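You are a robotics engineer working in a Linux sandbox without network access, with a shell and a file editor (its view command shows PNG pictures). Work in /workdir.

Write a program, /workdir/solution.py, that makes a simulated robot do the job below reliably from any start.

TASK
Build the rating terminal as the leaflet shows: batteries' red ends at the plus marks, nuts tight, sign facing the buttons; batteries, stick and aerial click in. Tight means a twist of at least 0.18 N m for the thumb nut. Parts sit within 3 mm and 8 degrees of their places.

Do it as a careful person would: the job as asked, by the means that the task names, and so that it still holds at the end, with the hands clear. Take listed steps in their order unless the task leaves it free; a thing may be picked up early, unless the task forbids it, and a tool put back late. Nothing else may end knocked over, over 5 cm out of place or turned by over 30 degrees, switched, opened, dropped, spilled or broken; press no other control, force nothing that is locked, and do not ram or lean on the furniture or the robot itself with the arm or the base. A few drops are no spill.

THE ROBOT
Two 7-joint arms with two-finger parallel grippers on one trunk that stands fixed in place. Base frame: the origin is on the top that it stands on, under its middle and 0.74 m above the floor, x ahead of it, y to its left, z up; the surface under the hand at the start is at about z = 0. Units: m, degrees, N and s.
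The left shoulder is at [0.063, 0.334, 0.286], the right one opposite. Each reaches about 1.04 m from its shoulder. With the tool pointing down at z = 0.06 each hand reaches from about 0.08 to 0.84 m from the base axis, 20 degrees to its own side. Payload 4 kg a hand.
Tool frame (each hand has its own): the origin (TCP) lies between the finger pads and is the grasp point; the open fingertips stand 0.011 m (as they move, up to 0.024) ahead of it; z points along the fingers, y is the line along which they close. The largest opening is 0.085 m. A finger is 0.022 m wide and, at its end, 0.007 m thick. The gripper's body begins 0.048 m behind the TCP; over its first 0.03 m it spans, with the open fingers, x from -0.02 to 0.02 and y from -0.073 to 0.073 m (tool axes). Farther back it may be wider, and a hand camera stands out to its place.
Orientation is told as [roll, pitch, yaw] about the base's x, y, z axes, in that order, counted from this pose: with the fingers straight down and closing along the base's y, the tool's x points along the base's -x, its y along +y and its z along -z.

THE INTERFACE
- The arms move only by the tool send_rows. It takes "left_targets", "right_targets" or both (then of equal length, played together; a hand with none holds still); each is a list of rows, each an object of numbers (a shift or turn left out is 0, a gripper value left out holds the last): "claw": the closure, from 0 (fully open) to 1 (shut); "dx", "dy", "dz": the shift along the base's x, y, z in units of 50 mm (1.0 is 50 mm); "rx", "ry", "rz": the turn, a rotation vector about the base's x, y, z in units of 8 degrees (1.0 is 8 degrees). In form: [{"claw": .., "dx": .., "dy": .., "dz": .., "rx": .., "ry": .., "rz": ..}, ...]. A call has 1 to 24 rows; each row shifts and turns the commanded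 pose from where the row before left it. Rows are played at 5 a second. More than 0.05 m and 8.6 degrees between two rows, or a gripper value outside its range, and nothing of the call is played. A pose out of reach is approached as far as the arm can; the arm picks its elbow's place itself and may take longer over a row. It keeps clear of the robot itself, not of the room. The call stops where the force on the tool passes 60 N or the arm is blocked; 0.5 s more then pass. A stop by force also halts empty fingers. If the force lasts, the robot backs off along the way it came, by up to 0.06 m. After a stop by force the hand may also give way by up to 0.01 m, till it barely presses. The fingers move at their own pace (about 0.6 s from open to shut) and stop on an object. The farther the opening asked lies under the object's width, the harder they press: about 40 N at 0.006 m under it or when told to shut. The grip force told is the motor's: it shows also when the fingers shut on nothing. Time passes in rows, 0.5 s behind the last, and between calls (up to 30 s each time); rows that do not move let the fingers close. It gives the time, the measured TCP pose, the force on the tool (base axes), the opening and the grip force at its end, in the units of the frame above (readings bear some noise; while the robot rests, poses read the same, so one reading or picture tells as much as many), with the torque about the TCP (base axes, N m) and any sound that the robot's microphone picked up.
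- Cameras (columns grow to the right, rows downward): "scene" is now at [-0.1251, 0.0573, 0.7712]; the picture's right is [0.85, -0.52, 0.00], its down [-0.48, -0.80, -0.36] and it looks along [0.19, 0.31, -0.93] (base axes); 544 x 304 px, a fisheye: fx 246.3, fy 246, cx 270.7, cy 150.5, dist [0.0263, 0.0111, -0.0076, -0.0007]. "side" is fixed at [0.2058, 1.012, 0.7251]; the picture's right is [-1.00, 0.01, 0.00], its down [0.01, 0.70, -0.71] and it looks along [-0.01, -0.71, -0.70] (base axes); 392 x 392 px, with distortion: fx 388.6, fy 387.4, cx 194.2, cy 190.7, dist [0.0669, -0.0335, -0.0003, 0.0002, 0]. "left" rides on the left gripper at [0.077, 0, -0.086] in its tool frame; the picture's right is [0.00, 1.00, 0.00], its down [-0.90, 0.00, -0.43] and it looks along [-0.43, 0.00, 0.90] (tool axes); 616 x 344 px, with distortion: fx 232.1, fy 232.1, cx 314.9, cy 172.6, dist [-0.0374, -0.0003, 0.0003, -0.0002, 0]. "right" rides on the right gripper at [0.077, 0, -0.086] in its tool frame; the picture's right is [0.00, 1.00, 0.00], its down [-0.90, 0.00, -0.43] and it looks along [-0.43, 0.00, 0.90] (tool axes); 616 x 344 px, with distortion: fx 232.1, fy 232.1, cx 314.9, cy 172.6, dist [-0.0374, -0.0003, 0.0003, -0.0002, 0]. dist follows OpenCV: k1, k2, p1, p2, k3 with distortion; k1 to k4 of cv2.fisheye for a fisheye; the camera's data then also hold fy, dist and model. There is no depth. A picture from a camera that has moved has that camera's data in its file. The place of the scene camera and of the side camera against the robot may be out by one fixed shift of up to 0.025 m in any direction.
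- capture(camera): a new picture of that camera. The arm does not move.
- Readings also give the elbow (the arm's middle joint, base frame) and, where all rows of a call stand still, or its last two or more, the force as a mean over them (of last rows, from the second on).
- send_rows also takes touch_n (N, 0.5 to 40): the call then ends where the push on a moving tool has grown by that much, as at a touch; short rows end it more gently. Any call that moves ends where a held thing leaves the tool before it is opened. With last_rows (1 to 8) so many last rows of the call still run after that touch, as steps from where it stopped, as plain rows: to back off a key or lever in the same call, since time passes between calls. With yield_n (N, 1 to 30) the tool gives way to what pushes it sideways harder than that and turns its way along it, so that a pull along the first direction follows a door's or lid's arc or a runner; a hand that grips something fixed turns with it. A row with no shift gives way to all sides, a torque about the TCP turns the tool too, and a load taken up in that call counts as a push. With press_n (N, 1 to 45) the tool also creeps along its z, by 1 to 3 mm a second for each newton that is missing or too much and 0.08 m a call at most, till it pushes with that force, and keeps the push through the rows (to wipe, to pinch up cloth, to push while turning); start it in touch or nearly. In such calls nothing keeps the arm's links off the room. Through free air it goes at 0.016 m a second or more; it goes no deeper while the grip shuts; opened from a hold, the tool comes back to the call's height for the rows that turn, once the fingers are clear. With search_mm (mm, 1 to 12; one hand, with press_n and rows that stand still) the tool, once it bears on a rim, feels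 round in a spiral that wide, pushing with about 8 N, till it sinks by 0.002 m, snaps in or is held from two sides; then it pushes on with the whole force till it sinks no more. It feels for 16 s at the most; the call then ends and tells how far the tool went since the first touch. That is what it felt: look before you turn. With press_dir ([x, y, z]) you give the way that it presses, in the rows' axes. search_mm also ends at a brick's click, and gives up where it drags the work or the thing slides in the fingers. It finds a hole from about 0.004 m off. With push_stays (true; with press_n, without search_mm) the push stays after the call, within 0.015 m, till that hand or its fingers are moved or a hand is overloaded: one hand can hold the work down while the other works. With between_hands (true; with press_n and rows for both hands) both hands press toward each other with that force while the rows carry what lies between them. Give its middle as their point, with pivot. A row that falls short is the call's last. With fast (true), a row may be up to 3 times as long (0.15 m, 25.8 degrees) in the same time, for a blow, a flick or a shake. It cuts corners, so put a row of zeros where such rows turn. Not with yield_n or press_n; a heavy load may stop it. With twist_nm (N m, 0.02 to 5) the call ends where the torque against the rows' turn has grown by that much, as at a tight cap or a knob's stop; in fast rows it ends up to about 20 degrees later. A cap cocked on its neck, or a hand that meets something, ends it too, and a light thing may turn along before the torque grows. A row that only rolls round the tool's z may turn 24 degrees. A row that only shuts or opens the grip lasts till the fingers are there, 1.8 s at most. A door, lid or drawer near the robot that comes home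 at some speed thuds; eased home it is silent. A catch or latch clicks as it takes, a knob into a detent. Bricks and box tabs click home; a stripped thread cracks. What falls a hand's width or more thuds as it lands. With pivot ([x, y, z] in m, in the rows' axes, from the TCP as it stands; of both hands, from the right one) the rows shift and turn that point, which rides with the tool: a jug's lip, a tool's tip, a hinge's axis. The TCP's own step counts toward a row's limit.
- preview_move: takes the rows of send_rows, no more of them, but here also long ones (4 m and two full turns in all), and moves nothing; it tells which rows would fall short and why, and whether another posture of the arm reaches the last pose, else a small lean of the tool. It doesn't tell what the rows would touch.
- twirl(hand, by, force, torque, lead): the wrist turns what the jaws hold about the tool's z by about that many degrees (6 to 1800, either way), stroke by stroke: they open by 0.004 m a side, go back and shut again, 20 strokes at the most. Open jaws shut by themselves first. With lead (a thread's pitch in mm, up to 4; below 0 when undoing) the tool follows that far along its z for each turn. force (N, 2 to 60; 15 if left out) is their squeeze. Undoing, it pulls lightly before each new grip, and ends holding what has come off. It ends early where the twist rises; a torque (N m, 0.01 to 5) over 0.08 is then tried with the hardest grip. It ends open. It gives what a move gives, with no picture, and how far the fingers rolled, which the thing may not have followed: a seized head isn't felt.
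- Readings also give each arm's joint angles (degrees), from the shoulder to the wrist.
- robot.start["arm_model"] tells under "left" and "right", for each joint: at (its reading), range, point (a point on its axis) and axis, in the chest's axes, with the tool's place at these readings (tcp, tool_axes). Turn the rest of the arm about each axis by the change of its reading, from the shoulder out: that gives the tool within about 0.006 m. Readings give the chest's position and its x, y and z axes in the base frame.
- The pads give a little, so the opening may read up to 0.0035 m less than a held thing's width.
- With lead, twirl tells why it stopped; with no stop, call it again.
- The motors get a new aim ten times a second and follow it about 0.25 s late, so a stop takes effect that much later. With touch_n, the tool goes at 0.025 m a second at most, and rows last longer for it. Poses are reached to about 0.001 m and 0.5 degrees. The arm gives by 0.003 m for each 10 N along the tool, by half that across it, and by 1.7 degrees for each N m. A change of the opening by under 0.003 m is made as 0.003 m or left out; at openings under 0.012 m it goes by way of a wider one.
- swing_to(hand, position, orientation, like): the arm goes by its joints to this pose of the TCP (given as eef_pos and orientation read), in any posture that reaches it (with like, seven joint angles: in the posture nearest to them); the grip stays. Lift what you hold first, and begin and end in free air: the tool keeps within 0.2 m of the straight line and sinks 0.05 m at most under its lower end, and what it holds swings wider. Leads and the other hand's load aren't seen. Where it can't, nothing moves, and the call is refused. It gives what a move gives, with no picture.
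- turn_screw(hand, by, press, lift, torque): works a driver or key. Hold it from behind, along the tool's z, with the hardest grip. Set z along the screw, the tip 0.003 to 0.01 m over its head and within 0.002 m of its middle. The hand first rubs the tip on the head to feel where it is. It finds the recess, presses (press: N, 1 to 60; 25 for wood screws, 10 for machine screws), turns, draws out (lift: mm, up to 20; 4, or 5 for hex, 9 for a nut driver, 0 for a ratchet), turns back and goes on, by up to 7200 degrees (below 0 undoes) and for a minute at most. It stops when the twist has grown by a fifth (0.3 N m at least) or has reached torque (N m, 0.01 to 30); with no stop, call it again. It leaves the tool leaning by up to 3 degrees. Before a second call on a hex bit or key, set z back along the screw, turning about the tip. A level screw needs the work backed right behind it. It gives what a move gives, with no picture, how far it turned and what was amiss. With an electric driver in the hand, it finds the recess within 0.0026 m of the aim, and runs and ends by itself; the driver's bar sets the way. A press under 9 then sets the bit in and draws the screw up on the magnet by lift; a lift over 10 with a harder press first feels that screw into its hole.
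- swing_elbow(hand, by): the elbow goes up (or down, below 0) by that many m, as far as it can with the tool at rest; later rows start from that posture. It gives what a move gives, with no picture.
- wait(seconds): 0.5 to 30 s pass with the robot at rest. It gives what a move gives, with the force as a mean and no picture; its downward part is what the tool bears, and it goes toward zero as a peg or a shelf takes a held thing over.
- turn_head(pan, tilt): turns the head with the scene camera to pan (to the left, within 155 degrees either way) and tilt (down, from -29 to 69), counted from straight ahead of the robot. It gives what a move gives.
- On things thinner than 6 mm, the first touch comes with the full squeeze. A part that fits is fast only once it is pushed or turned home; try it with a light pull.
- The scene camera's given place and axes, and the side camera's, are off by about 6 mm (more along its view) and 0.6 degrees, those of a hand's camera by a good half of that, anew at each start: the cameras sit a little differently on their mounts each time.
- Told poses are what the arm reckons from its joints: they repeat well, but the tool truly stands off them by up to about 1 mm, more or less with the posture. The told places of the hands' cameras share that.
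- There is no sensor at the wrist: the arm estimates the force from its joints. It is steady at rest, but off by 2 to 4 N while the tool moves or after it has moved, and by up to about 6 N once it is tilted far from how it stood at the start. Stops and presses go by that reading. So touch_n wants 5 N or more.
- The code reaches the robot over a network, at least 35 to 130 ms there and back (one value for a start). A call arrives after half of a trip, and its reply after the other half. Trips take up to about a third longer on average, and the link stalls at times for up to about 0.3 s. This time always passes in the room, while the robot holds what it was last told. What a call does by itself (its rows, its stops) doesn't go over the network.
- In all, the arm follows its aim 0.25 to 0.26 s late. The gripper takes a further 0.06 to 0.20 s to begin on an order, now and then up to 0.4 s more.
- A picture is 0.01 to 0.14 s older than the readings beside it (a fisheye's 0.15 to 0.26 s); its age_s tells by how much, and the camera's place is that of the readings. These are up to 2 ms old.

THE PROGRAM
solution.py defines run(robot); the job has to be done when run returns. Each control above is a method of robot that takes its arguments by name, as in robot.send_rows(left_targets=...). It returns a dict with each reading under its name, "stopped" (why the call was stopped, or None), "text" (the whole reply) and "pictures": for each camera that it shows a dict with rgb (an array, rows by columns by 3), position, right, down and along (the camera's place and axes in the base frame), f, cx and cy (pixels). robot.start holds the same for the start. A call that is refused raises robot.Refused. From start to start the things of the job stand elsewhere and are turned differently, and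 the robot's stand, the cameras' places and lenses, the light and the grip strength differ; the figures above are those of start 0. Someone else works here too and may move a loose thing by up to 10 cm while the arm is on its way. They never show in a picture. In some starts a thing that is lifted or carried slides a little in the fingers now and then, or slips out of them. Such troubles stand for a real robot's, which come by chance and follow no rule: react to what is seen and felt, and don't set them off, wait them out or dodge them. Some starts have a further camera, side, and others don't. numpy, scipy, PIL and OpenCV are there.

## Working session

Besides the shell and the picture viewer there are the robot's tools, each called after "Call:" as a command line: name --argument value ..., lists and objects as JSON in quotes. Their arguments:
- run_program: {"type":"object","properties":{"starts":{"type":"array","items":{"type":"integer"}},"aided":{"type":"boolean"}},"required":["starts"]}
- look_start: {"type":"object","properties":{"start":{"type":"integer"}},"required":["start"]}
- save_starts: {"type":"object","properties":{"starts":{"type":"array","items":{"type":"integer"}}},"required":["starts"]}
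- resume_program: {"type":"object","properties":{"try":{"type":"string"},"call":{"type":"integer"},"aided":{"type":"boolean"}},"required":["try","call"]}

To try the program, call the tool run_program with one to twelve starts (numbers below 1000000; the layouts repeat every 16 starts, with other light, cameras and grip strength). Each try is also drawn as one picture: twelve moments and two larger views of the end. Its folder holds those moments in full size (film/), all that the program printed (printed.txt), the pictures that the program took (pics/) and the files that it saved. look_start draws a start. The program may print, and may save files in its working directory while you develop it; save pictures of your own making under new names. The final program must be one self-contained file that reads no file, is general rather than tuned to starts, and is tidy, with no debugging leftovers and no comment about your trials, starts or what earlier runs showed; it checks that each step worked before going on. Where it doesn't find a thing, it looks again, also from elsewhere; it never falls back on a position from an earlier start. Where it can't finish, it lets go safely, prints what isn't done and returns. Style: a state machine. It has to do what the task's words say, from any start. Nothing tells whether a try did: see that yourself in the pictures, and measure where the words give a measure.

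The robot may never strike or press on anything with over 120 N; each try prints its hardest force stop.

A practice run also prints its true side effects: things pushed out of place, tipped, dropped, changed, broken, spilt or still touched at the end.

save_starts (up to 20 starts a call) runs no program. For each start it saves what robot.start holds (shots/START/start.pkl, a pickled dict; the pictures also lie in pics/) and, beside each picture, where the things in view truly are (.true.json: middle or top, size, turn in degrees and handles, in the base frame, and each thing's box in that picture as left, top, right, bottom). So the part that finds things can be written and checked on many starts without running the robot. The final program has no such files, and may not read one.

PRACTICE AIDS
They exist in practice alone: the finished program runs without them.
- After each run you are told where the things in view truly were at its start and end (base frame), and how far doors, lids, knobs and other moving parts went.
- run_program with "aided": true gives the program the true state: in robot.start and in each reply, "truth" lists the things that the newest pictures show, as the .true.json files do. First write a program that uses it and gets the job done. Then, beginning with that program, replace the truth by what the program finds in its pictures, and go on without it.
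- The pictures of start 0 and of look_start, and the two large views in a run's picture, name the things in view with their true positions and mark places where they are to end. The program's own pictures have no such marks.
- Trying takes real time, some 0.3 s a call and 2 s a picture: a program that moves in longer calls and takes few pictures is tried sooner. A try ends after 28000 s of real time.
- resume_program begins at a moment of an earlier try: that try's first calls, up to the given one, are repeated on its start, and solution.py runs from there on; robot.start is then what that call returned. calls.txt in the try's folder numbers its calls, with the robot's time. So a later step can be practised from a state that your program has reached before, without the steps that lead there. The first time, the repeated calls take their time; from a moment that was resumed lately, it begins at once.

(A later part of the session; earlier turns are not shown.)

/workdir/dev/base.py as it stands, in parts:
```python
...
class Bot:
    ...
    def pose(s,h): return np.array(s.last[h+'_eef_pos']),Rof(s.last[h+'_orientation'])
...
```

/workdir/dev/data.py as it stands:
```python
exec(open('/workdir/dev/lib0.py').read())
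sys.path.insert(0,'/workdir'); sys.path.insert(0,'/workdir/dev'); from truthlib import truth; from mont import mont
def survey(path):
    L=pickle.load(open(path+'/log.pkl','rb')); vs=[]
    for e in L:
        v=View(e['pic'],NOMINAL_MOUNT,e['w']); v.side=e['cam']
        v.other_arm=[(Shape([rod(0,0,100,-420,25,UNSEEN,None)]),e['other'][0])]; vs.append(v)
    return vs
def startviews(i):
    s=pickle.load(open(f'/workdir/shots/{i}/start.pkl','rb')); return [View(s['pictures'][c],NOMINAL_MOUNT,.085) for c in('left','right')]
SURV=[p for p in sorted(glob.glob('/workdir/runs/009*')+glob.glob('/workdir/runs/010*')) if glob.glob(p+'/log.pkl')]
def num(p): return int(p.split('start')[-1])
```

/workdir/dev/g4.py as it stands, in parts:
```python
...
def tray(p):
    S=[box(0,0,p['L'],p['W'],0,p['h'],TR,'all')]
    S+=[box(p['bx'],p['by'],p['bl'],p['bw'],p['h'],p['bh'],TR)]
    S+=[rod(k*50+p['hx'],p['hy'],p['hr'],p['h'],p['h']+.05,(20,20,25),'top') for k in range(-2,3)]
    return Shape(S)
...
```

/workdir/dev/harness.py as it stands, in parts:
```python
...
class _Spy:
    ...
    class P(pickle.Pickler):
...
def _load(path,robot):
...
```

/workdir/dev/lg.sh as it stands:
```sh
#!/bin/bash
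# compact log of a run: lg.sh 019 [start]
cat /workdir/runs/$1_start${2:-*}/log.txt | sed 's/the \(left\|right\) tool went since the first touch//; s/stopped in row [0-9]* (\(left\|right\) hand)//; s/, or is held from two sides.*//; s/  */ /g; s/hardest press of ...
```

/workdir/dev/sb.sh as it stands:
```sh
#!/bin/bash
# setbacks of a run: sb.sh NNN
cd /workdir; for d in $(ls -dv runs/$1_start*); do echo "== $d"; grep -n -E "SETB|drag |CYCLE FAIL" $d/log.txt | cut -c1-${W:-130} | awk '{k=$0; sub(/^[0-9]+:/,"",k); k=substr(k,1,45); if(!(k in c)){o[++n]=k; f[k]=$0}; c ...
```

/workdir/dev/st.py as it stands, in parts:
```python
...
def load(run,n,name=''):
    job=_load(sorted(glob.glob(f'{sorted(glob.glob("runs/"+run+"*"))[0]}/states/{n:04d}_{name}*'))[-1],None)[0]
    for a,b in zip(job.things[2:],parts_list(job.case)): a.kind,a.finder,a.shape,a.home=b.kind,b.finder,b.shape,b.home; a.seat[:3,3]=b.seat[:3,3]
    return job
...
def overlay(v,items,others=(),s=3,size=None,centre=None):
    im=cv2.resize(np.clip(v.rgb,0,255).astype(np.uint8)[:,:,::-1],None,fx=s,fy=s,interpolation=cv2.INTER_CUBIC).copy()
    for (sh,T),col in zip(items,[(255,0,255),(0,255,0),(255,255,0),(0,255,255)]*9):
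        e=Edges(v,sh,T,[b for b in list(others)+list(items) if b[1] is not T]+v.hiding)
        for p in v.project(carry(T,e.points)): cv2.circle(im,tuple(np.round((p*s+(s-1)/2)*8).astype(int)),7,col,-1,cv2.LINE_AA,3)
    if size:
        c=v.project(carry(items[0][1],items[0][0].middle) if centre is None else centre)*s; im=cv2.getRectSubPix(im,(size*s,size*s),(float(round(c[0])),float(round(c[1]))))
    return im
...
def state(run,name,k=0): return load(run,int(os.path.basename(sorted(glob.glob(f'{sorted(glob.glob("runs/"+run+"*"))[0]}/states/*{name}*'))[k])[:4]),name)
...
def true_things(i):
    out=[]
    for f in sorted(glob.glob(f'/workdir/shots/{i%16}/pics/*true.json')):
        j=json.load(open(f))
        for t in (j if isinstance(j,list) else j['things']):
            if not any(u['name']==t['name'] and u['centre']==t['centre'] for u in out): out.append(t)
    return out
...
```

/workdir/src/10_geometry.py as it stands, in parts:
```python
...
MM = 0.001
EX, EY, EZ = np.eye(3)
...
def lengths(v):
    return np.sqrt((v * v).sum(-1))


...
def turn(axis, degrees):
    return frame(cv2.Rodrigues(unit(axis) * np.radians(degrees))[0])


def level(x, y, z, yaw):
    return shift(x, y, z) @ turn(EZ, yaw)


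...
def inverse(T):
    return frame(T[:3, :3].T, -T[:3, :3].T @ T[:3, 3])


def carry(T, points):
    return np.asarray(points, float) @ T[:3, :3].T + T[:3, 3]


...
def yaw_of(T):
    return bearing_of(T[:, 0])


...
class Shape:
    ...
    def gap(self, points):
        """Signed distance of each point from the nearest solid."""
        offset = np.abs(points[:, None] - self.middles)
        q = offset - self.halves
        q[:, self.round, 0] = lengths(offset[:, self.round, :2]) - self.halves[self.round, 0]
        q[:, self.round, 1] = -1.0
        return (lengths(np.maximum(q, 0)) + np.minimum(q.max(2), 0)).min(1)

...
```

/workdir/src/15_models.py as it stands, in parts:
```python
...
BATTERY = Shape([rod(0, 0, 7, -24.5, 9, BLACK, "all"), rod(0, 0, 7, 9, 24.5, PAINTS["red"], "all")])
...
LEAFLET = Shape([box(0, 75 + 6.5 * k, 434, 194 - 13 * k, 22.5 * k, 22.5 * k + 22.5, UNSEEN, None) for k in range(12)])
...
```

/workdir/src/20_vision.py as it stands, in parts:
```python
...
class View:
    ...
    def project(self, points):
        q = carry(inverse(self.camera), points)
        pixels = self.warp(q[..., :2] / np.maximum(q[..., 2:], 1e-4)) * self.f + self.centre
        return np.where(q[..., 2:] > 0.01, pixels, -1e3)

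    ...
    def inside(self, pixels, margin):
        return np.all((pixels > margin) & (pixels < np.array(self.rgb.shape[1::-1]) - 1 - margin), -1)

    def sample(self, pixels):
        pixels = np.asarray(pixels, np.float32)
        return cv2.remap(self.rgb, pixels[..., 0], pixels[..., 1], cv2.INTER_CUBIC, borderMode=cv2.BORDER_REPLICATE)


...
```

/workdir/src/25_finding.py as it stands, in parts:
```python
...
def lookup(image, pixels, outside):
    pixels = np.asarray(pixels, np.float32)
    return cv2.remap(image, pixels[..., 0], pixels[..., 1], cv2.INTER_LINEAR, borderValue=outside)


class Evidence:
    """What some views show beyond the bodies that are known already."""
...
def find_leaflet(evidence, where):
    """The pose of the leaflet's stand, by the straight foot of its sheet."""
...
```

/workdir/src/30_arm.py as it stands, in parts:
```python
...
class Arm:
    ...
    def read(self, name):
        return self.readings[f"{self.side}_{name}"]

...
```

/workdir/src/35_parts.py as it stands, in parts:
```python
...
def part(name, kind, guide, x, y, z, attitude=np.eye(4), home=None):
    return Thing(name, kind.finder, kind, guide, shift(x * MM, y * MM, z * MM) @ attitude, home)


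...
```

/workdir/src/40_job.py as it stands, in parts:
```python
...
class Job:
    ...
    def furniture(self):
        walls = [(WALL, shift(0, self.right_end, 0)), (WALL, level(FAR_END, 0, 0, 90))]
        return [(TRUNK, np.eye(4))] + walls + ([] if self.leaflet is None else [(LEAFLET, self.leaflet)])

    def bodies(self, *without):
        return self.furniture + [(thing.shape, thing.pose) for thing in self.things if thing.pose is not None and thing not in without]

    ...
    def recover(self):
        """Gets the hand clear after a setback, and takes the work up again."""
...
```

```bash
cd /workdir; W=110 dev/sb.sh 043; grep -l leant runs/043*/*.txt; W=190 dev/lg.sh 043 76 | grep -v "twirl\|swing\|fit#" | awk '/approach battery/{f=1} /approach switch/{f=0} f' | cut -c1-150
```

```text
== runs/043_start72
== runs/043_start73
1x 94:  !! SETBACK the battery is not in the hand
1x 281:     drag right [  0.87 -11.74] 10.5 room -0.004 0.019
1x 291:  !! SETBACK stopped in row 7 (right hand): the held thing left the tool; the commanded pose is now the me
== runs/043_start74
1x 49:  !! SETBACK the battery is no longer where it was
1x 279:     drag right [52.03 30.68] -25.2 room -0.002 0.017
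== runs/043_start75
1x 154:  !! SETBACK the orange button is no longer where it was
== runs/043_start76
2x 77:  !! SETBACK the battery is not in the hand
1x 293:     drag right [49.85 -0.55] 25.4 room -0.065 0.023
== runs/043_start77
3x 160:  !! SETBACK the right arm has no way there
2x 461:  !! SETBACK the memory stick did not go in
1x 616:  !! SETBACK the sign did not go in
== runs/043_start78
10x 101:  !! SETBACK the battery is no longer where it was
11x 104:  !! SETBACK the battery was not found
== runs/043_start79
== runs/043_start84
1x 169:  !! SETBACK the yellow button is no longer where it was
1x 222:  !! SETBACK the yellow button did not go in
2x 235:  !! SETBACK the yellow button hangs lower than it seemed
[90 t=119.6] approach battery 
[97 t=156.8] pick [252.99 -90.07 4.5 ] tip90 
 move right seat cost 8.3 tilt 7,15 open 61,55 [ 0.6 41.01 32.1 9.76]
 #103 167.7 r 1  z 31.2 F [0.1, 1.1, 0.0] w 0.0486 46.5
 #112 178.5 r 4 touch_n: 9 z 60.0 F [-0.4, 1.4, 0.9] w 0.0486 46.3
 #115 180.4 r 2 touch_n: 9 z 55.0 F [-0.1, 1.1, -0.2] w 0.0486 46.9
[115 t=180.4] insert short 9.7
 #116 182.9 r 10 touch_n: 6 z 47.2 F [-0.6, 1.2, 0.5] w 0.0486 47.2 : TOUCH
 #117 184.4 r 5 press_n: 25 z 44.0 F [-4.0, -12.2, 23.8] w 0.0486 47.2
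 #118 186.2 r 5 press_n: 36 z 43.4 F [-5.0, -17.7, 36.3] w 0.0493 46.3
 #119 187.9 r 5 press_n: 45 z 43.3 F [-7.0, -22.2, 44.2] w 0.0493 46.8
 #121 189.4 r 1  z 43.3 F [-7.4, -23.8, 47.4] w 0.0493 46.5 heard: snap
[126 t=193.3] release short -1.8
[129 t=196.2] approach battery 
[136 t=202.5] pick [441.14 -22.18 5.66] tip89 
 move right seat cost 5.8 tilt 7,0 open 61,61 [ 0.67 66.96 16.75 0. ]
 #144 214.4 r 1  z 38.0 F [-2.4, -0.2, 8.1] w 0.0 37.1
 !! SETBACK the battery is not in the hand
[145 t=214.4] recover 
 #147 216.8 r wait seconds: 1 z 38.0 F [-1.3, 0.3, 4.9] w 0.0 37.3
[149 t=219.5] seek battery 
[156 t=226.2] approach battery 
[163 t=232.0] pick [458.55 -6.83 6.92] tip89 
 move right seat cost 0.7 tilt 1,0 open 26,26 [ 0.67 66.34 106.75 0. ]
 #169 238.9 r 1  z 28.3 F [-0.6, 0.9, 0.9] w 0.014 47.2
 #180 252.8 r 4 touch_n: 9 z 56.4 F [0.9, 1.6, 0.5] w 0.014 46.5
 #183 254.7 r 2 touch_n: 9 z 49.5 F [0.2, 1.8, 0.4] w 0.014 46.9
[183 t=254.7] insert short 9.5
 #184 256.8 r 10 touch_n: 6 z 45.0 F [-0.5, 1.4, 0.6] w 0.014 46.1 : TOUCH
 #185 258.0 r 3 press_n: 7 z 45.0 F [-2.0, -0.7, 6.4] w 0.014 46.9
 #186 259.5 r 5 press_n: 25 z 39.6 F [-4.0, -8.2, 23.3] w 0.014 46.6 heard: snap
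[189 t=261.9] release short -0.4
[192 t=265.2] approach battery 
[199 t=273.1] pick [425.25 103.37 6.61] tip89 
 move right seat cost 8.0 tilt 1,0 open 61,55 [ 0.65 63.72 11.11 0. ]
 #205 280.5 r 1  z 38.4 F [-0.2, 0.0, 8.1] w 0.0 37.1
 !! SETBACK the battery is not in the hand
[206 t=280.5] recover 
 #208 282.9 r wait seconds: 1 z 38.5 F [0.7, 0.8, 4.3] w 0.0 36.6
[210 t=286.1] seek battery 
[217 t=291.8] approach battery 
 cpu 10
[227 t=301.3] pick [420.99 124.61 6.1 ] tip90 
 move right seat cost 8.8 tilt 15,0 open 61,55 [ 0.65 63.72 11.11 0. ]
 #233 316.4 r 1  z 31.9 F [-2.3, 1.6, 2.5] w 0.0486 46.7
 #242 325.7 r 4 touch_n: 9 z 61.3 F [-2.1, 0.2, 0.7] w 0.0486 46.5
 #245 327.6 r 2 touch_n: 9 z 55.3 F [-0.9, 0.8, 1.6] w 0.0486 46.6
[245 t=327.6] insert short 9.9
 #246 329.8 r 10 touch_n: 6 z 49.4 F [-0.5, 0.8, 1.8] w 0.0486 46.4 : TOUCH
 #247 331.0 r 3 press_n: 7 z 49.4 F [-0.9, -1.3, 6.3] w 0.0486 46.9
 #248 332.6 r 5 press_n: 25 z 44.2 F [-2.6, -10.5, 24.5] w 0.0493 46.7 heard: snap
[251 t=334.9] release short -1.2
```

```bash
cd /workdir; W=150 dev/lg.sh 043 78 | grep -v "twirl\|swing\|fit#\| #" | head -48
```

```text
[0 t=0.0] rise 
[2 t=2.4] survey 
 cpu 8
[46 t=53.5] calibrate 
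 left [-0.19 3.12 4.9 ] [-0.24 0.09 0.15] [ 0. 0. -0.59]
 right [1.11 2.64 2.23] [0.14 0.16 0.04] [-0.69 0.51 -1.1 ]
 cpu 20
[91 t=128.9] find_parts 
 tray [ 293.54 -124.29 13.9 ] tip0
 case [251.14 167.42 22. ] tip0
 battery [126.89 -93.32 6.88] tip90
 battery [ 452.88 -131.33 7.15] tip90
 battery 
 switch board [358.35 488.94 4.6 ] tip1
 red button [ 208.3 -260.41 15.38] tip27
 orange button [ 37.27 121.46 14.56] tip0
 yellow button [ 177.83 -322.38 14.62] tip1
 teal button [213.45 -74.65 19.73] tip1
 green button [ 67.85 -127.7 14.66] tip1
 face plate [234.18 470.51 22.49] tip0
 thumb nut [315.51 -64.58 18.29] tip0
 thumb nut [ 289.45 -213.29 18.62] tip0
 memory stick [368.55 -34.49 24.55] tip1
 aerial [ 368.42 -214.95 51.08] tip0
 sign [ 378.58 -124.62 48.27] tip0
 cpu 43
[91 t=128.9] approach battery 
[98 t=164.6] pick [126.84 -92.54 6.62] tip89 
 move right seat cost 1.6 tilt 14,15 open 26,26 [ 0.54 30.75 -145.89 12.08]
[119 t=188.2] insert short 10.2
[125 t=196.0] release short -1.3
[128 t=199.4] approach battery 
[135 t=207.5] pick [ 453.48 -131.08 6.98] tip90 
 move right seat cost 1.8 tilt 15,15 open 26,26 [ 0.48 23.71 43.35 17.58]
[153 t=228.4] insert short 10.5
[159 t=235.8] release short -0.8
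[161 t=238.5] seek battery 
 cpu 5
[203 t=285.0] approach battery 
 !! SETBACK the battery is no longer where it was
[215 t=303.2] recover 
[216 t=305.2] seek battery 
 !! SETBACK the battery was not found
[229 t=320.5] recover 
[230 t=322.3] seek battery 
 !! SETBACK the battery was not found
[274 t=373.9] recover 
[275 t=375.7] seek battery 
```

```bash
cd /workdir; ls runs/043_start78/states | tr '\n' ' ' | cut -c1-600; cat > /tmp/a.py <<'E'
exec(open('/workdir/dev/st.py').read())
for f in sorted(glob.glob('runs/043_start78/states/*recover.pkl'))[:8]:
    job=_load(f,None)[0]; print(f[-16:],job.failed,job.part.last_seen,len(job.views))
job=load('043_start78',215,'recover'); print(job.leaflet[:3,3],yaw_of(job.leaflet),job.tray.pose[:3,3],yaw_of(job.tray.pose))
T=level(.467,-.08,.007,67)@turn(EY,90)
ims=[overlay(v,[(BATTERY,T)],job.bodies(job.part),s=1) for v in job.views]
job=load('043_start78',229,'recover'); ims+=[overlay(v,[(BATTERY,T)],job.bodies(job.part),s=1) for v in job.views]
ims+=[ims[0]*0]*(len(ims)%2)
cv2.imwrite('v/t.png',np.vstack([np.hstack(ims[i:i+2]) for i in range(0,len(ims),2)]))
E
python /tmp/a.py
```

```text
0002_survey.pkl 0046_calibrate.pkl 0091_choose.pkl 0091_find_parts.pkl 0098_pick.pkl 0113_align.pkl 0119_insert.pkl 0125_release.pkl 0128_choose.pkl 0135_pick.pkl 0147_align.pkl 0153_insert.pkl 0159_release.pkl 0161_choose.pkl 0215_recover.pkl 0216_choose.pkl 0229_recover.pkl 0230_choose.pkl 0274_recover.pkl 0275_choose.pkl 0287_recover.pkl 0288_choose.pkl 0333_recover.pkl 0334_choose.pkl 0346_choose.pkl 0346_recover.pkl 0405_recover.pkl 0406_choose.pkl 0423_recover.pkl 0424_choose.pkl 0454_recover.pkl 0455_choose.pkl 0498_recover.pkl 0499_choose.pkl 0570_recover.pkl 0571_choose.pkl 0588_recov
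0215_recover.pkl the battery is no longer where it was [ 0.47 -0.08  0.01] 2
0229_recover.pkl the battery was not found [ 0.47 -0.08  0.01] 2
0274_recover.pkl the battery was not found [ 0.47 -0.08  0.01] 2
0287_recover.pkl the battery was not found [ 0.47 -0.08  0.01] 2
0333_recover.pkl the battery was not found [ 0.47 -0.08  0.01] 2
0346_recover.pkl the battery was not found [ 0.47 -0.08  0.01] 2
0405_recover.pkl the battery is no longer where it was [ 0.47 -0.08  0.01] 3
0423_recover.pkl the battery is no longer where it was [ 0.47 -0.08  0.01] 3
[0.48 0.15 0.  ] -87.00000000027303 [ 0.29 -0.12 -0.  ] -89.88811284439113
```

View /workdir/v/t.png

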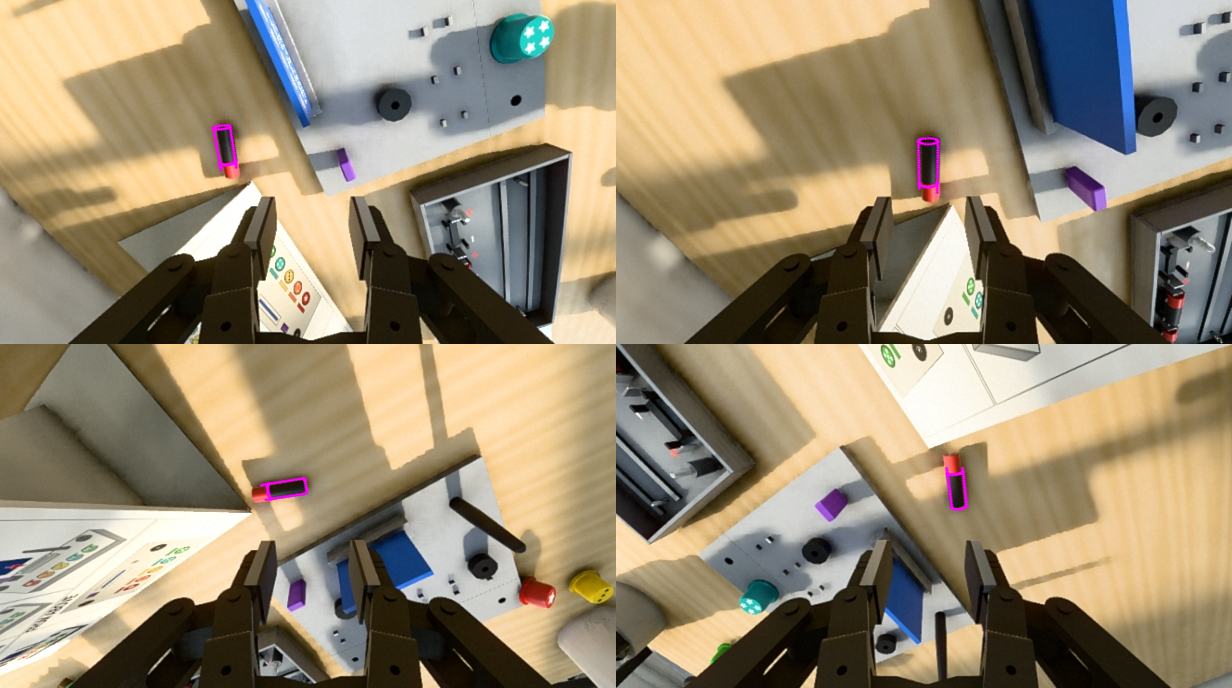

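```bash
cd /workdir; cat > /tmp/a.py <<'E'
exec(open('/workdir/dev/st.py').read())
for d in sorted(glob.glob('runs/04[23]_*')):
    i=int(d.split('start')[1]); job=_load(sorted(glob.glob(d+'/states/*choose*'))[0],None)[0]
    t=[t for t in true_things(i) if 'leaflet' in t['name']]
    if not t or job.leaflet is None: print(i,t,job.leaflet); continue
    t=t[0]; L=level(*t['centre'][:2],0,t['yaw']); D=inverse(L)@job.leaflet
    near=min((LEAFLET.gap(carry(inverse(job.leaflet)@p.pose,p.shape.corners)).min(),p.name) for p in job.things if p.pose is not None)
    print(i,t['centre'],t['size'],t['yaw'],'est',(D[:2,3]*1e3).round(),round(yaw_of(D),1),round(near[0]*1e3),near[1])
E
python /tmp/a.py; cat src/15_models.py | sed -n 1,75p | cut -c1-150
```

```text
64 [] [[ 0.16  0.99  0.    0.48]
 [-0.99  0.16  0.    0.17]
 [ 0.    0.    1.    0.  ]
 [ 0.    0.    0.    1.  ]]
65 [] [[ 0.1   0.99  0.    0.47]
 [-0.99  0.1   0.    0.28]
 [ 0.    0.    1.    0.  ]
 [ 0.    0.    0.    1.  ]]
66 [] [[-0.    1.    0.    0.49]
 [-1.   -0.    0.    0.25]
 [ 0.    0.    1.    0.  ]
 [ 0.    0.    0.    1.  ]]
67 [] [[ 0.16  0.99  0.    0.51]
 [-0.99  0.16  0.    0.39]
 [ 0.    0.    1.    0.  ]
 [ 0.    0.    0.    1.  ]]
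68 [] [[-0.16  0.99  0.    0.5 ]
 [-0.99 -0.16  0.    0.17]
 [ 0.    0.    1.    0.  ]
 [ 0.    0.    0.    1.  ]]
69 [] [[ 0.05  1.    0.    0.48]
 [-1.    0.05  0.    0.25]
 [ 0.    0.    1.    0.  ]
 [ 0.    0.    0.    1.  ]]
70 [] [[-0.05  1.    0.    0.48]
 [-1.   -0.05  0.    0.07]
 [ 0.    0.    1.    0.  ]
 [ 0.    0.    0.    1.  ]]
71 [] [[ 0.16  0.99  0.    0.5 ]
 [-0.99  0.16  0.    0.31]
 [ 0.    0.    1.    0.  ]
 [ 0.    0.    0.    1.  ]]
72 [] [[-0.    1.    0.    0.5 ]
 [-1.   -0.    0.    0.18]
 [ 0.    0.    1.    0.  ]
 [ 0.    0.    0.    1.  ]]
73 [] [[ 0.31  0.95  0.    0.48]
 [-0.95  0.31  0.    0.09]
 [ 0.    0.    1.    0.  ]
 [ 0.    0.    0.    1.  ]]
74 [] [[-0.1   0.99  0.    0.44]
 [-0.99 -0.1   0.    0.2 ]
 [ 0.    0.    1.    0.  ]
 [ 0.    0.    0.    1.  ]]
75 [] [[-0.05  1.    0.    0.42]
 [-1.   -0.05  0.    0.4 ]
 [ 0.    0.    1.    0.  ]
 [ 0.    0.    0.    1.  ]]
76 [] [[ 0.1   0.99  0.    0.49]
 [-0.99  0.1   0.    0.46]
 [ 0.    0.    1.    0.  ]
 [ 0.    0.    0.    1.  ]]
77 [] [[ 0.1   0.99  0.    0.51]
 [-0.99  0.1   0.    0.35]
 [ 0.    0.    1.    0.  ]
 [ 0.    0.    0.    1.  ]]
78 [] [[ 0.05  1.    0.    0.48]
 [-1.    0.05  0.    0.15]
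 [ 0.    0.    1.    0.  ]
 [ 0.    0.    0.    1.  ]]
79 [] [[-0.    1.    0.    0.51]
 [-1.   -0.    0.    0.18]
 [ 0.    0.    1.    0.  ]
 [ 0.    0.    0.    1.  ]]
84 [] [[-0.21  0.98  0.    0.5 ]
 [-0.98 -0.21  0.    0.17]
 [ 0.    0.    1.    0.  ]
 [ 0.    0.    0.    1.  ]]


# --------------------------------------------------------------------------- the things (sizes in mm)

WOOD, WHITE, STEEL, BLACK = (200, 170, 120), (225, 228, 228), (205, 205, 205), (36, 37, 40)
HOLE, SLATE, GREY, BRASS = (6, 6, 8), (105, 113, 124), (132, 139, 149), (185, 145, 35)
UNSEEN = (20, 20, 20)  # marks solids that only hide things: their edges are never matched
PAINTS = {"red": (200, 38, 30), "orange": (230, 120, 20), "yellow": (230, 200, 35), "teal": (22, 150, 160),
          "green": (35, 155, 55), "purple": (105, 38, 165), "blue": (25, 78, 180), "black": BLACK}
BUTTON_COLOURS = ("red", "orange", "yellow", "teal", "green")
SIDES = (-1, 1)
BAYS, BAY_Y, MARK_X, MARK_Y = (-67, 0, 67), 36, 20, 16
FLOOR, RAILS, RIM, PLATE_SEAT = 7.2, 11.6, 28.6, 30
STUD_X, STUD_Y, BUTTON_Y, BUTTON_PITCH, BLOCK_Y, SOCKET_X = 113, 36, -34, 42, 46, 67
PLATE_TOP, BOARD_TOP, TRAY_TOP = 3.8, 3, 12


def case_shape(close=False):
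    """The case. From close by only the inner edges of its end walls are matched: shadow and sheen blur the outer ones."""
    wall, shaded = (130, 140, 155), (70, 78, 92)
    solids = [box(0, 0, 264, 134, 0, FLOOR, SLATE, None)]
    solids += [box(0, BUTTON_Y + side * 15, 236, 6, FLOOR, RAILS, (128, 138, 150), "top") for side in SIDES]
    for side in SIDES:
        solids += [patch(side * 131.21, 0, 0.02, 132.4, RIM, wall)] * close
        solids += [box(0, side * 68.1, 270, 3.8, 0, RIM, wall, "all"),
                   box(side * 133.1, 0, 3.8, 132.4, 0, RIM, wall, None if close else "all"),
                   rod(side * STUD_X, STUD_Y, 7, FLOOR, RIM - 0.1, shaded), rod(side * STUD_X, STUD_Y, 7, RIM - 0.1, RIM, wall, "top"),
                   rod(side * STUD_X, STUD_Y, 2.8, RIM, 44, STEEL), rod(side * 110, BUTTON_Y, 2.3, FLOOR, 21, shaded, None)]
    for x in BAYS:
        solids.append(box(x, BAY_Y, 36, 8, FLOOR, 10.5, BLACK))
        for side in SIDES:
            solids += [patch(x + side * MARK_X, MARK_Y, 9.2, 2.6, FLOOR, (235, 170, 160)),
                       box(x + side * 27.3, BAY_Y, 2.3, 10, FLOOR, 20.5, shaded, None),
                       patch(x + side * 27.3, BAY_Y, 2.3, 10, 20.5, STEEL)]
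            solids += [box(x + side * 18, BAY_Y + across * 9, 5.7, 2.7, FLOOR, 18, BLACK) for across in SIDES]
    return Shape(solids)


def board_shape():
    solids = [box(0, 0, 236, 42, 0, BOARD_TOP, (35, 130, 60), "all", [(side * 110, 0, 2.95) for side in SIDES])]
    solids += [rod(k * BUTTON_PITCH, 0, 8.9, BOARD_TOP, 12, (55, 55, 60), "all", 4.1) for k in range(-2, 3)]
    for side in SIDES:
        solids += [box((k - 1.5) * BUTTON_PITCH, side * 11.1, 9, 6, BOARD_TOP, 4, (50, 52, 55), "top") for k in range(4)]
        solids.append(patch(0, side * 17, 200, 3, BOARD_TOP, (175, 165, 70)))
    return Shape(solids)


def plate_shape():
    holes = [(k * BUTTON_PITCH, BUTTON_Y, 14.7) for k in range(-2, 3)] + [(side * STUD_X, STUD_Y, 3.3) for side in SIDES]
    solids = [box(0, 0, 270, 140, 0, PLATE_TOP, WHITE, "all", holes),
              box(0, BLOCK_Y, 82, 18, PLATE_TOP, 19.8, WHITE), patch(0, BLOCK_Y, 70.6, 4.6, 19.8, BLACK),
              box(-SOCKET_X, BLOCK_Y, 21.6, 13.6, PLATE_TOP, 16.2, (50, 50, 50), "all"), patch(-SOCKET_X, BLOCK_Y, 12.7, 5.3, 16.2, HOLE),
              rod(SOCKET_X, BLOCK_Y, 6.1, PLATE_TOP, 7.8, BRASS, "all"), rod(SOCKET_X, BLOCK_Y, 2.55, 7.8, 14.8, BRASS)]
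    solids += [patch((k - 2) * BUTTON_PITCH, -10, 29.7, 7.6, PLATE_TOP, PAINTS[name]) for k, name in enumerate(BUTTON_COLOURS)]
    return Shape(solids)


def tray_shape():
    solids = [box(0, 0, 250, 210, 0, TRAY_TOP, GREY, "all"), box(0, 85, 84, 20, TRAY_TOP, 28, GREY)]
    solids += [rod(50 * k, -80, 4.3, TRAY_TOP, TRAY_TOP + 0.05, HOLE, "top") for k in range(-2, 3)]
    solids += [box(38 * k + 19, y, 5, 3, TRAY_TOP, 16, GREY, None) for k in range(-3, 3) for y in (-34, -15)]
    return Shape(solids)


def button_shape(paint):
    return Shape([rod(0, 0, 3.7, 0, 7, paint, None), rod(0, 0, 17.15, 7, 10, paint, "all"),
                  rod(0, 0, 14, 10, 24, paint, "flanks"), cone(0, 0, 14, 12.1, 24, 30, paint)])


CASE, CLOSE_CASE, BOARD, PLATE, TRAY = case_shape(), case_shape(close=True), board_shape(), plate_shape(), tray_shape()
BATTERY = Shape([rod(0, 0, 7, -24.5, 9, BLACK, "all"), rod(0, 0, 7, 9, 24.5, PAINTS["red"], "all")])
NUT = Shape([rod(0, 0, 12.8, -2.2, 7, BLACK, "all", 3.2), rod(0, 0, 7, -7, -2.2, BLACK, "all", 3.2)])
STICK = Shape([box(0, 0, 12, 4.5, 0, 9, (165, 165, 170)), box(0, 0, 17.4, 8.6, 9, 41.7, PAINTS["purple"], "all")])
AERIAL = Shape([rod(0, 0, 6.3, 0, 28, BLACK, "all"), cone(0, 0, 6.3, 3.9, 28, 79, BLACK)])
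SIGN = Shape([box(0, 0, 70, 4, 0, 75, PAINTS["blue"], "all")])
```

```bash
cd /workdir; cat > /tmp/a.py <<'E'
exec(open('/workdir/dev/st.py').read())
ims=[]
for d in ['043_start78','042_start64','043_start73','043_start75','043_start79','042_start66','043_start84','042_start70']:
    job=state(d,'find_parts',-1); L=job.leaflet
    x,y=np.meshgrid(np.arange(-270,270,.8),np.arange(60,-70,-.8)); P=carry(L,np.stack([x,y,0*x],-1)*MM)
    tot=np.zeros(P.shape); n=np.zeros(P.shape[:2])+1e-6
    for v in job.views:
        px=v.project(P); ok=v.inside(px,2)*(lengths(P-v.eye)<.55); dep=Evidence([v],job.furniture[:1]).depths[0]; ok=ok*(lookup(dep,px,0)>0)/lengths(P-v.eye)**6
        tot+=v.sample(px)*ok[...,None]; n+=ok
    im=(tot/n[...,None]).clip(0,255).astype(np.uint8)[:,:,::-1].copy()
    cv2.rectangle(im,(int(53/.8),-5),(int(487/.8),int(82/.8)),(255,0,255),1)
    L2=find_leaflet(Evidence(job.views,job.bodies()[:3]+job.bodies()[4:]),job.table); D=inverse(L)@L2; print(d,(D[:2,3]*1e3).round(),round(yaw_of(D)))
    ims.append(im)
cv2.imwrite('v/t.png',np.vstack([np.hstack(ims[i:i+2]) for i in range(0,len(ims),2)]))
E
python /tmp/a.py
```

```text
043_start78 [-8. -4.] 0
042_start64 [12. -2.] 0
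043_start73 [-4.  1.] 0
043_start75 [-8. -0.] 0
043_start79 [4. 0.] 0
042_start66 [-8. -0.] 0
043_start84 [-23.  -5.] 0
042_start70 [-4. -0.] 0
```

View /workdir/v/t.png

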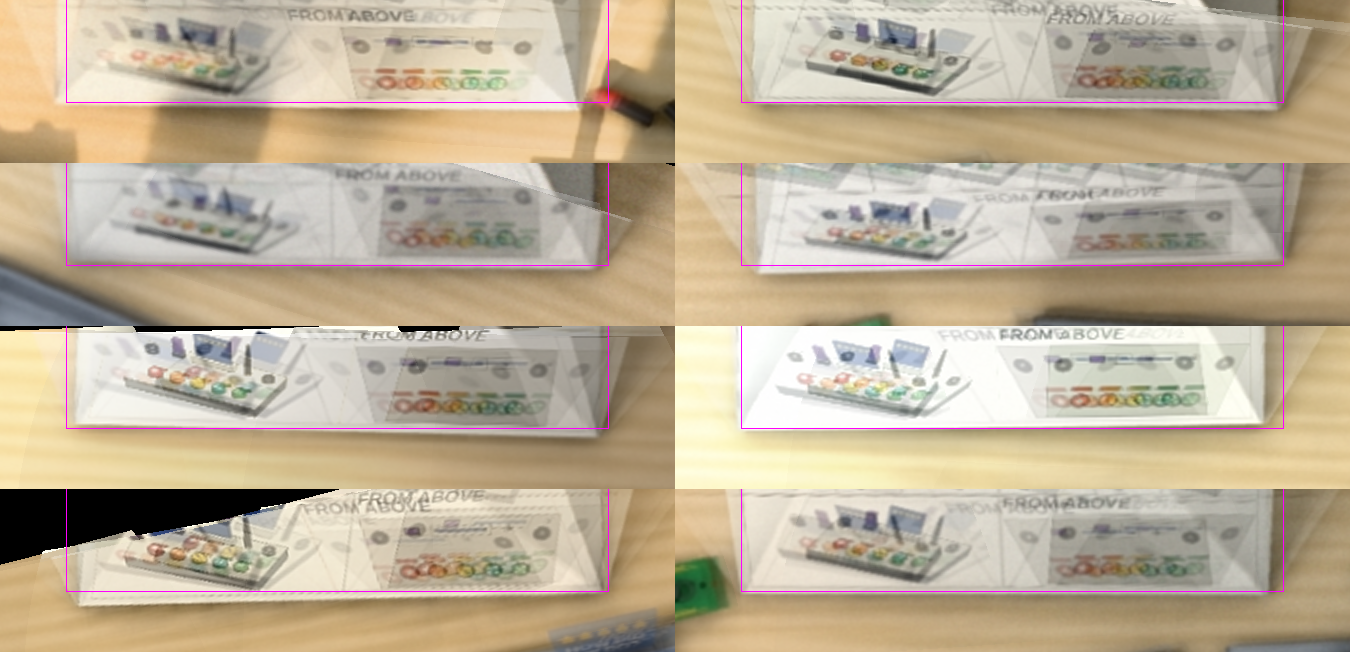

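```bash
cd /workdir; cat src/20_vision.py
```

```text
# --------------------------------------------------------------------------- pictures

HUES = {"red": (0, 15, 0.5), "orange": (27, 12, 0.66), "yellow": (53, 13, 0.64), "green": (124, 39, 0.2),
        "teal": (182, 19, 0.4), "blue": (223, 17, 0.38), "purple": (297, 47, 0.3)}  # hue, spread, least saturation


def ramp(x, middle, spread):
    return np.clip(0.5 + (x - middle) / (2 * spread), 0, 1)


def evened(rgb):
    """The picture with the colour cast and the exposure that make the table's wood look as usual."""
    hue, saturation, value = np.moveaxis(cv2.cvtColor(rgb[::4, ::4].copy(), cv2.COLOR_RGB2HSV), -1, 0)
    wood = rgb[::4, ::4][(hue > 20) & (hue < 55) & (saturation > 0.22) & (saturation < 0.6) & (value > 70)]
    if len(wood) < 400:
        return rgb
    gains = (WOOD / np.median(wood, 0)).astype(np.float32)
    return rgb * gains.mean() * (gains / gains.mean()) ** 0.7


def tones(rgb):
    """For each tone, how much of it each pixel has (0 to 1)."""
    hue, saturation, value = np.moveaxis(cv2.cvtColor(rgb, cv2.COLOR_RGB2HSV), -1, 0)
    chroma = saturation * value
    despite_sheen = saturation + np.maximum(chroma - 95, 0) / 250
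    shares = {}
    for name, (middle, spread, least) in HUES.items():
        vivid = ramp(chroma, 75 * least + 6, 8)
        if name == "purple":  # it gets very dark between the fingers
            vivid = np.maximum(vivid, ramp(chroma, 10, 4) * ramp(saturation, 0.65, 0.1))
        shares[name] = ramp(-np.abs(wrap(hue - middle)), -spread, 3) * vivid
        if name in ("orange", "yellow"):  # shaded wood in their glow looks like them, but paler
            purest = cv2.dilate(cv2.blur(np.minimum(despite_sheen, 1) * shares[name], (3, 3)), np.ones((21, 21), np.uint8))
            least = np.maximum(least, (purest - 0.13) * ramp(-value, -185, 20))
        shares[name] *= ramp(despite_sheen, least, 0.07)
    shares["wood"] = ramp(-np.abs(hue - 38), -24, 4) * ramp(saturation, 0.2, 0.07)
    plain = ramp(-chroma, -42, 10)
    around = cv2.morphologyEx(value, cv2.MORPH_CLOSE, np.ones((61, 61), np.uint8))
    shares["black"] = plain * ramp(-value / np.clip(around, 80, 150), -0.6, 0.15)
    shares["white"] = ramp(-saturation, -0.22, 0.07) * ramp(value, 172, 22)
    shares["grey"] = (1 - shares["wood"]) * (1 - shares["white"]) * (1 - shares["green"])
    shares["any"] = 1 - shares["wood"]
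    return shares


class View:
    """A hand camera's picture, with the tool's pose and the grip's opening at that moment."""

    def __init__(self, picture, mount, width, offset=(0, 0, 0)):
        self.rgb = picture["rgb"].astype(np.float32)
        self.f = np.array([picture["f"], picture.get("fy", picture["f"])])
        self.centre = np.array([picture["cx"], picture["cy"]])
        self.dist = np.r_[picture.get("dist", []), np.zeros(5)][:5]
        told = np.column_stack([picture["right"], picture["down"], picture["along"]])
        self.told = frame(Rotation.from_matrix(told).as_matrix(), picture["position"]) @ inverse(NOMINAL_MOUNT)
        self.mount, self.width, self.offset = mount, width, offset
        self.fingers, self.in_the_way = finger_shape(width), []

    def tones(self):
        return tones(evened(cv2.GaussianBlur(self.rgb, (0, 0), 0.7)))

    @property
    def tool(self):
        return moved(self.told, self.offset)

    @property
    def hiding(self):
        return [(self.fingers, self.tool)] + self.in_the_way

    @property
    def camera(self):
        return self.tool @ self.mount

    @property
    def eye(self):
        return self.camera[:3, 3]

    def warp(self, xy):
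        k1, k2, p1, p2, k3 = self.dist
        x, y = xy[..., 0], xy[..., 1]
        rr = np.minimum(x * x + y * y, 4.0)
        gain = 1 + rr * (k1 + rr * (k2 + rr * k3))
        return np.stack([x * gain + 2 * p1 * x * y + p2 * (rr + 2 * x * x),
                         y * gain + p1 * (rr + 2 * y * y) + 2 * p2 * x * y], -1)

    def project(self, points):
        q = carry(inverse(self.camera), points)
        pixels = self.warp(q[..., :2] / np.maximum(q[..., 2:], 1e-4)) * self.f + self.centre
        return np.where(q[..., 2:] > 0.01, pixels, -1e3)

    def rays(self, pixels):
        target = (np.asarray(pixels, float) - self.centre) / self.f
        xy = target.copy()
        for _ in range(7):
            xy += target - self.warp(xy)
        return unit(np.concatenate([xy, np.ones_like(xy[..., :1])], -1)) @ self.camera[:3, :3].T

    def on_plane(self, pixels, z):
        rays = self.rays(pixels)
        return self.eye + rays * ((z - self.eye[2]) / np.minimum(rays[..., 2:], -1e-3))

    def inside(self, pixels, margin):
        return np.all((pixels > margin) & (pixels < np.array(self.rgb.shape[1::-1]) - 1 - margin), -1)

    def sample(self, pixels):
        pixels = np.asarray(pixels, np.float32)
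        return cv2.remap(self.rgb, pixels[..., 0], pixels[..., 1], cv2.INTER_CUBIC, borderMode=cv2.BORDER_REPLICATE)


def unshaded(colours, paints):
    """Rows of colours with most of the light and shade of each row's paint taken out."""
    return colours - 0.8 * (colours * paints[:, None]).sum(2, keepdims=True) * paints[:, None]


class Edges:
    """The edges of a body that a view should show, and where the picture has them."""

    BESIDE = np.array([-2.2, -0.6, 0.6, 2.2])

    def __init__(self, view, shape, T, others):
        self.view, self.shape = view, shape
        eye = carry(inverse(T), view.eye)
        spacing = 2.0 ** np.round(np.log2(length(eye - shape.middle) * shape.reach ** 0.33 * 0.032))
        points, tangents = shape.outline(eye, spacing)
        world = carry(T, points)
        pixels = view.project(world)
        along = view.project(world + 1e-4 * tangents @ T[:3, :3].T) - pixels
        sight = lengths(world - view.eye)
        keep = np.flatnonzero(view.inside(pixels, 4) & (lengths(along) * sight > 0.25e-4 * view.f[0]))
        bodies = [(shape, T)] + others
        keep = keep[cast(bodies, view.eye, unit(world[keep] - view.eye))[0] > sight[keep] - 0.4 * MM]
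        normals = unit(along[keep]) @ np.array([[0, 1.0], [-1, 0]])
        beside = pixels[keep, None] + self.BESIDE[:, None] * normals[:, None]
        _, colours, owners = cast(bodies, view.eye, view.rays(beside.reshape(-1, 2)))
        colours, owners = colours.reshape(-1, 4, 3), owners.reshape(-1, 4)
        own = (owners == 0) & (shape.reach < 0.06)
        crease = own.all(1) & (lengths(unit(colours[:, 1]) - unit(colours[:, 2])) < 1e-3)
        vivid = np.ptp(colours, axis=2) * own * ~crease[:, None]
        paints = unit(colours[np.arange(len(keep)), vivid.argmax(1)]) * (vivid.max(1, keepdims=True) > 50)
        colours = unshaded(colours, paints)
        colours[crease] *= 250 / lengths(colours[crease]).max(1)[:, None, None]
        step = colours[:, 2] - colours[:, 1]
        clutter = lengths(colours[:, 0] - colours[:, 1]) + lengths(colours[:, 3] - colours[:, 2])
        unsure = np.isin(owners, unseen(bodies)).any(1)
        good = (lengths(step) > 25) & (clutter < 0.4 * lengths(step)) & ~unsure
        self.index = keep[good]
        self.points, self.normals, self.step, self.paints = points[self.index], normals[good], step[good], paints[good]
        self.crease, self.weights = crease[good, None], np.minimum(lengths(self.step), 120) / 120
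        self.found, self.strength = np.zeros((len(self.points), 2)), np.zeros(len(self.points))

    def seek(self, T, span):
        """Looks up to span pixels to either side of each edge for the matching step in colour."""
        if not len(self.points):
            return
        offsets = np.arange(-span - 2.5, span + 2.6, 0.5)
        pixels = self.view.project(carry(T, self.points))
        line = pixels[:, None] + offsets[:, None] * self.normals[:, None]
        along = 0.8 * self.normals[:, None, ::-1] * (1, -1)
        profile = unshaded((self.view.sample(line - along) + self.view.sample(line + along)) / 2, self.paints)
        slope = gaussian_filter1d(profile, 1.3, axis=1, order=1)[:, 3:-3] * 2
        offsets, size = offsets[3:-3], lengths(slope)
        agree = self.agreement(slope)
        peak = np.zeros(size.shape, bool)
        peak[:, 1:-1] = (size[:, 1:-1] >= size[:, :-2]) & (size[:, 1:-1] > size[:, 2:])
        score = np.sqrt(np.where(self.crease, np.minimum(size, 12), size)) * agree * peak * np.exp(-0.5 * (offsets / (0.9 * span)) ** 2)
        rows, best = np.arange(len(size)), np.clip(score.argmax(1), 1, size.shape[1] - 2)
        a, b, c = (size[rows, best + k] for k in (-1, 0, 1))
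        offset = offsets[best] + 0.25 * np.clip((a - c) / np.minimum(a - 2 * b + c, -1e-6), -1, 1)
        self.found = pixels + offset[:, None] * self.normals
        self.strength = np.clip((b - 2.0) / 10.0, 0, 1) * agree[rows, best] * (score[rows, best] > 0)

    def support(self, T, shifts):
        """For each shift of the body: the weight of the edges that lie on a sharp and matching step in colour."""
        if not len(self.points):
            return np.zeros(len(shifts))
        pixels = self.view.project(carry(T, self.points)[:, None] + shifts)
        before, step, after = np.diff([unshaded(self.view.sample(pixels + offset * self.normals[:, None]), self.paints)
                                       for offset in (-4.8, -1.6, 1.6, 4.8)], axis=0)
        size = lengths(step)
        sharpness = np.clip((size - np.maximum(lengths(before), lengths(after))) / (0.5 * size + 8), 0, 1)
        return self.weights @ (sharpness * self.agreement(step))

    def agreement(self, steps):
        """For rows of steps in colour: how well they agree with the one expected at each edge."""
        return np.where(self.crease, 1.0, np.clip(0.35 + np.einsum("nkc,nc->nk", steps, unit(self.step)) / (lengths(steps) + 1e-6), 0, 1))

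    def misses(self, T):
        return ((self.view.project(carry(T, self.points)) - self.found) * self.normals).sum(1)

    def slopes(self, T, about):
        """How the misses change as the body is twisted in the frame `about`."""
        world = carry(T, self.points)
        base = self.view.project(world)
        pull = np.stack([((self.view.project(world + 1e-6 * axis) - base) * self.normals).sum(1) / 1e-6
                         for axis in about[:3, :3].T], 1)
        return np.hstack([pull, np.cross(carry(inverse(about), world), pull)])

    def equations(self, T, slopes, span, tool_slack):
        """Normal equations [H | g] of the misses.

        They allow for the told tool pose and the body's seeming size to be a little off, and for glare eating into dark things.
        """
        misses = self.misses(T)
        weights = self.strength * np.maximum(1 - (misses / (0.6 * span + 0.3)) ** 2, 0) ** 2
        of_tool = self.slopes(T, self.view.tool)
        sight = (carry(T, self.shape.middle) - self.view.eye) @ self.view.tool[:3, :3]
        glare = 0.4 * np.sign(self.step.sum(1)) * ~self.crease[:, 0]
        J = np.column_stack([of_tool * tool_slack, of_tool[:, :3] @ sight * MM / self.shape.reach, glare, slopes, misses])
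        G = J.T @ (J * weights[:, None])
        return (G[8:, 8:] - G[8:, :8] @ np.linalg.solve(G[:8, :8] + np.eye(8), G[:8, 8:]))[:-1]

    def tally(self, T):
        """The weight of the edges that were found in their place, and that of all."""
        near = np.clip(1.6 - np.abs(self.misses(T)), 0, 1) * np.minimum(3 * self.strength, 1)
        return np.array([self.weights @ near, self.weights.sum()])


def slack(mm, degrees):
    """Standard deviations of a twist: mm along and degrees about x, y and z."""
    return np.r_[np.broadcast_to(mm, 3) * MM, np.radians(np.broadcast_to(degrees, 3))]


TOOL_SLACK, NO_SLACK = slack(0.25, 0.035), slack(1e-3, 1e-4)


def fit(views, shape, T, others, leeway, spans, about=None, expected=None):
    """Refines a body's pose by its edges; gives the pose and the share of its edges that match.

    leeway is how far it may be from the expected pose, in the frame `about` (the base's axes
    at its middle by default); spans are the search widths in pixels, pass by pass.
    """
    expected = T if expected is None else expected
    about = frame(None, carry(expected, shape.middle)) if about is None else about
    tool_slack = TOOL_SLACK if len(views) > 1 else NO_SLACK
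    for number, span in enumerate(spans):
        if number % 3 == 0:
            matches = [Edges(view, shape, T, others + view.hiding) for view in views]
        system = np.zeros((6, 7))
        for edges in matches:
            edges.seek(T, span)
            system += edges.equations(T, edges.slopes(T, about), span, tool_slack)
        strayed = to_twist(inverse(about) @ T @ inverse(expected) @ about)
        step = -np.linalg.solve(system[:, :6] + np.diag(leeway ** -2.0), system[:, 6] + strayed / leeway ** 2)
        T = about @ from_twist(step) @ inverse(about) @ T
    found, wanted = sum(edges.tally(T) for edges in matches)
    return T, found / (wanted + 3)


def refit(views, shape, T, others, leeway, about=None):
    """Like fit, but where that matches badly it also starts from around the expected pose."""
    about = frame(None, carry(T, shape.middle)) if about is None else about
    spans = (6, 5, 4, 3, 3, 2, 2, 1.5)
    pose, quality = fit(views, shape, T, others, leeway, spans, about)
    wide = np.diag(leeway)[leeway * np.r_[1, 1, 1, [shape.reach] * 3] > 0.9 * MM]
    for size, twist in itertools.product((1, -1, 2, -2, 3.5, -3.5), wide):
        if quality < 0.65:
            start = about @ from_twist(size * twist) @ inverse(about) @ T
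            other, better = fit(views, shape, start, others, leeway, spans, about, T)
            if better > max(quality + 0.12, 0.5):
                pose, quality = other, better
    return pose, quality


def fit_mount(views, shape, expected, others, mount):
    """Refines the camera's place on the hand by the edges of a body and of the fingers.

    Gives that place, the body's pose and the share of the edges that match.
    """
    prior = np.eye(12)
    prior[6:9, 9:] = np.cross(np.eye(3), mount[:3, 3]).T
    prior /= np.r_[slack((20, 20, 1.5), (0.1, 0.1, 20)), slack(4, 0.5)][:, None]
    T, about = expected, frame(None, expected[:3, 3])
    for span in (14, 12, 10, 9, 8, 7, 6, 5, 4, 4, 3, 3, 2, 2, 1.5, 1.5):
        system, tally = np.zeros((12, 13)), 0
        for view in views:
            view.mount = mount
            edges = Edges(view, shape, T, others + view.hiding)
            edges.seek(T, span)
            system += edges.equations(T, np.hstack([edges.slopes(T, about), -edges.slopes(T, view.tool)]), span, TOOL_SLACK)
            fingers = Edges(view, finger_shape(view.width, matched=True), view.tool, [(shape, T)] + others)
            fingers.seek(view.tool, span)
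            system[6:, 6:] += fingers.equations(view.tool, -fingers.slopes(view.tool, view.tool), span, slack(0.2, 0.3))
            tally += np.array([edges.tally(T), fingers.tally(view.tool)])
        strayed = np.r_[to_twist(inverse(about) @ T @ inverse(expected) @ about),
                        mount[:3, 3] - NOMINAL_MOUNT[:3, 3], to_twist(mount @ inverse(NOMINAL_MOUNT))[3:]]
        step = -np.linalg.solve(system[:, :12] + prior.T @ prior, system[:, 12] + prior.T @ (np.diag(prior) * strayed))
        T, mount = about @ from_twist(step[:6]) @ inverse(about) @ T, from_twist(step[6:]) @ mount
    return mount, T, (tally[:, 0] / (tally[:, 1] + 3)) @ (0.7, 0.3)


def calibrate(views, shape, T, others):
    """Like fit_mount, from places along the camera's view and, as long as that matches badly, from places beside it."""
    def better(start):
        return max(best, fit_mount(views, shape, T, others, start), key=lambda found: found[2])

    best = fit_mount(views, shape, T, others, NOMINAL_MOUNT)
    for axis, side in itertools.product((7 * EZ, 5 * EY, 5 * EX), SIDES):
        if axis[2] or best[2] < 0.75:
            best = better(NOMINAL_MOUNT @ shift(*side * axis * MM))
    return better(best[0])
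```

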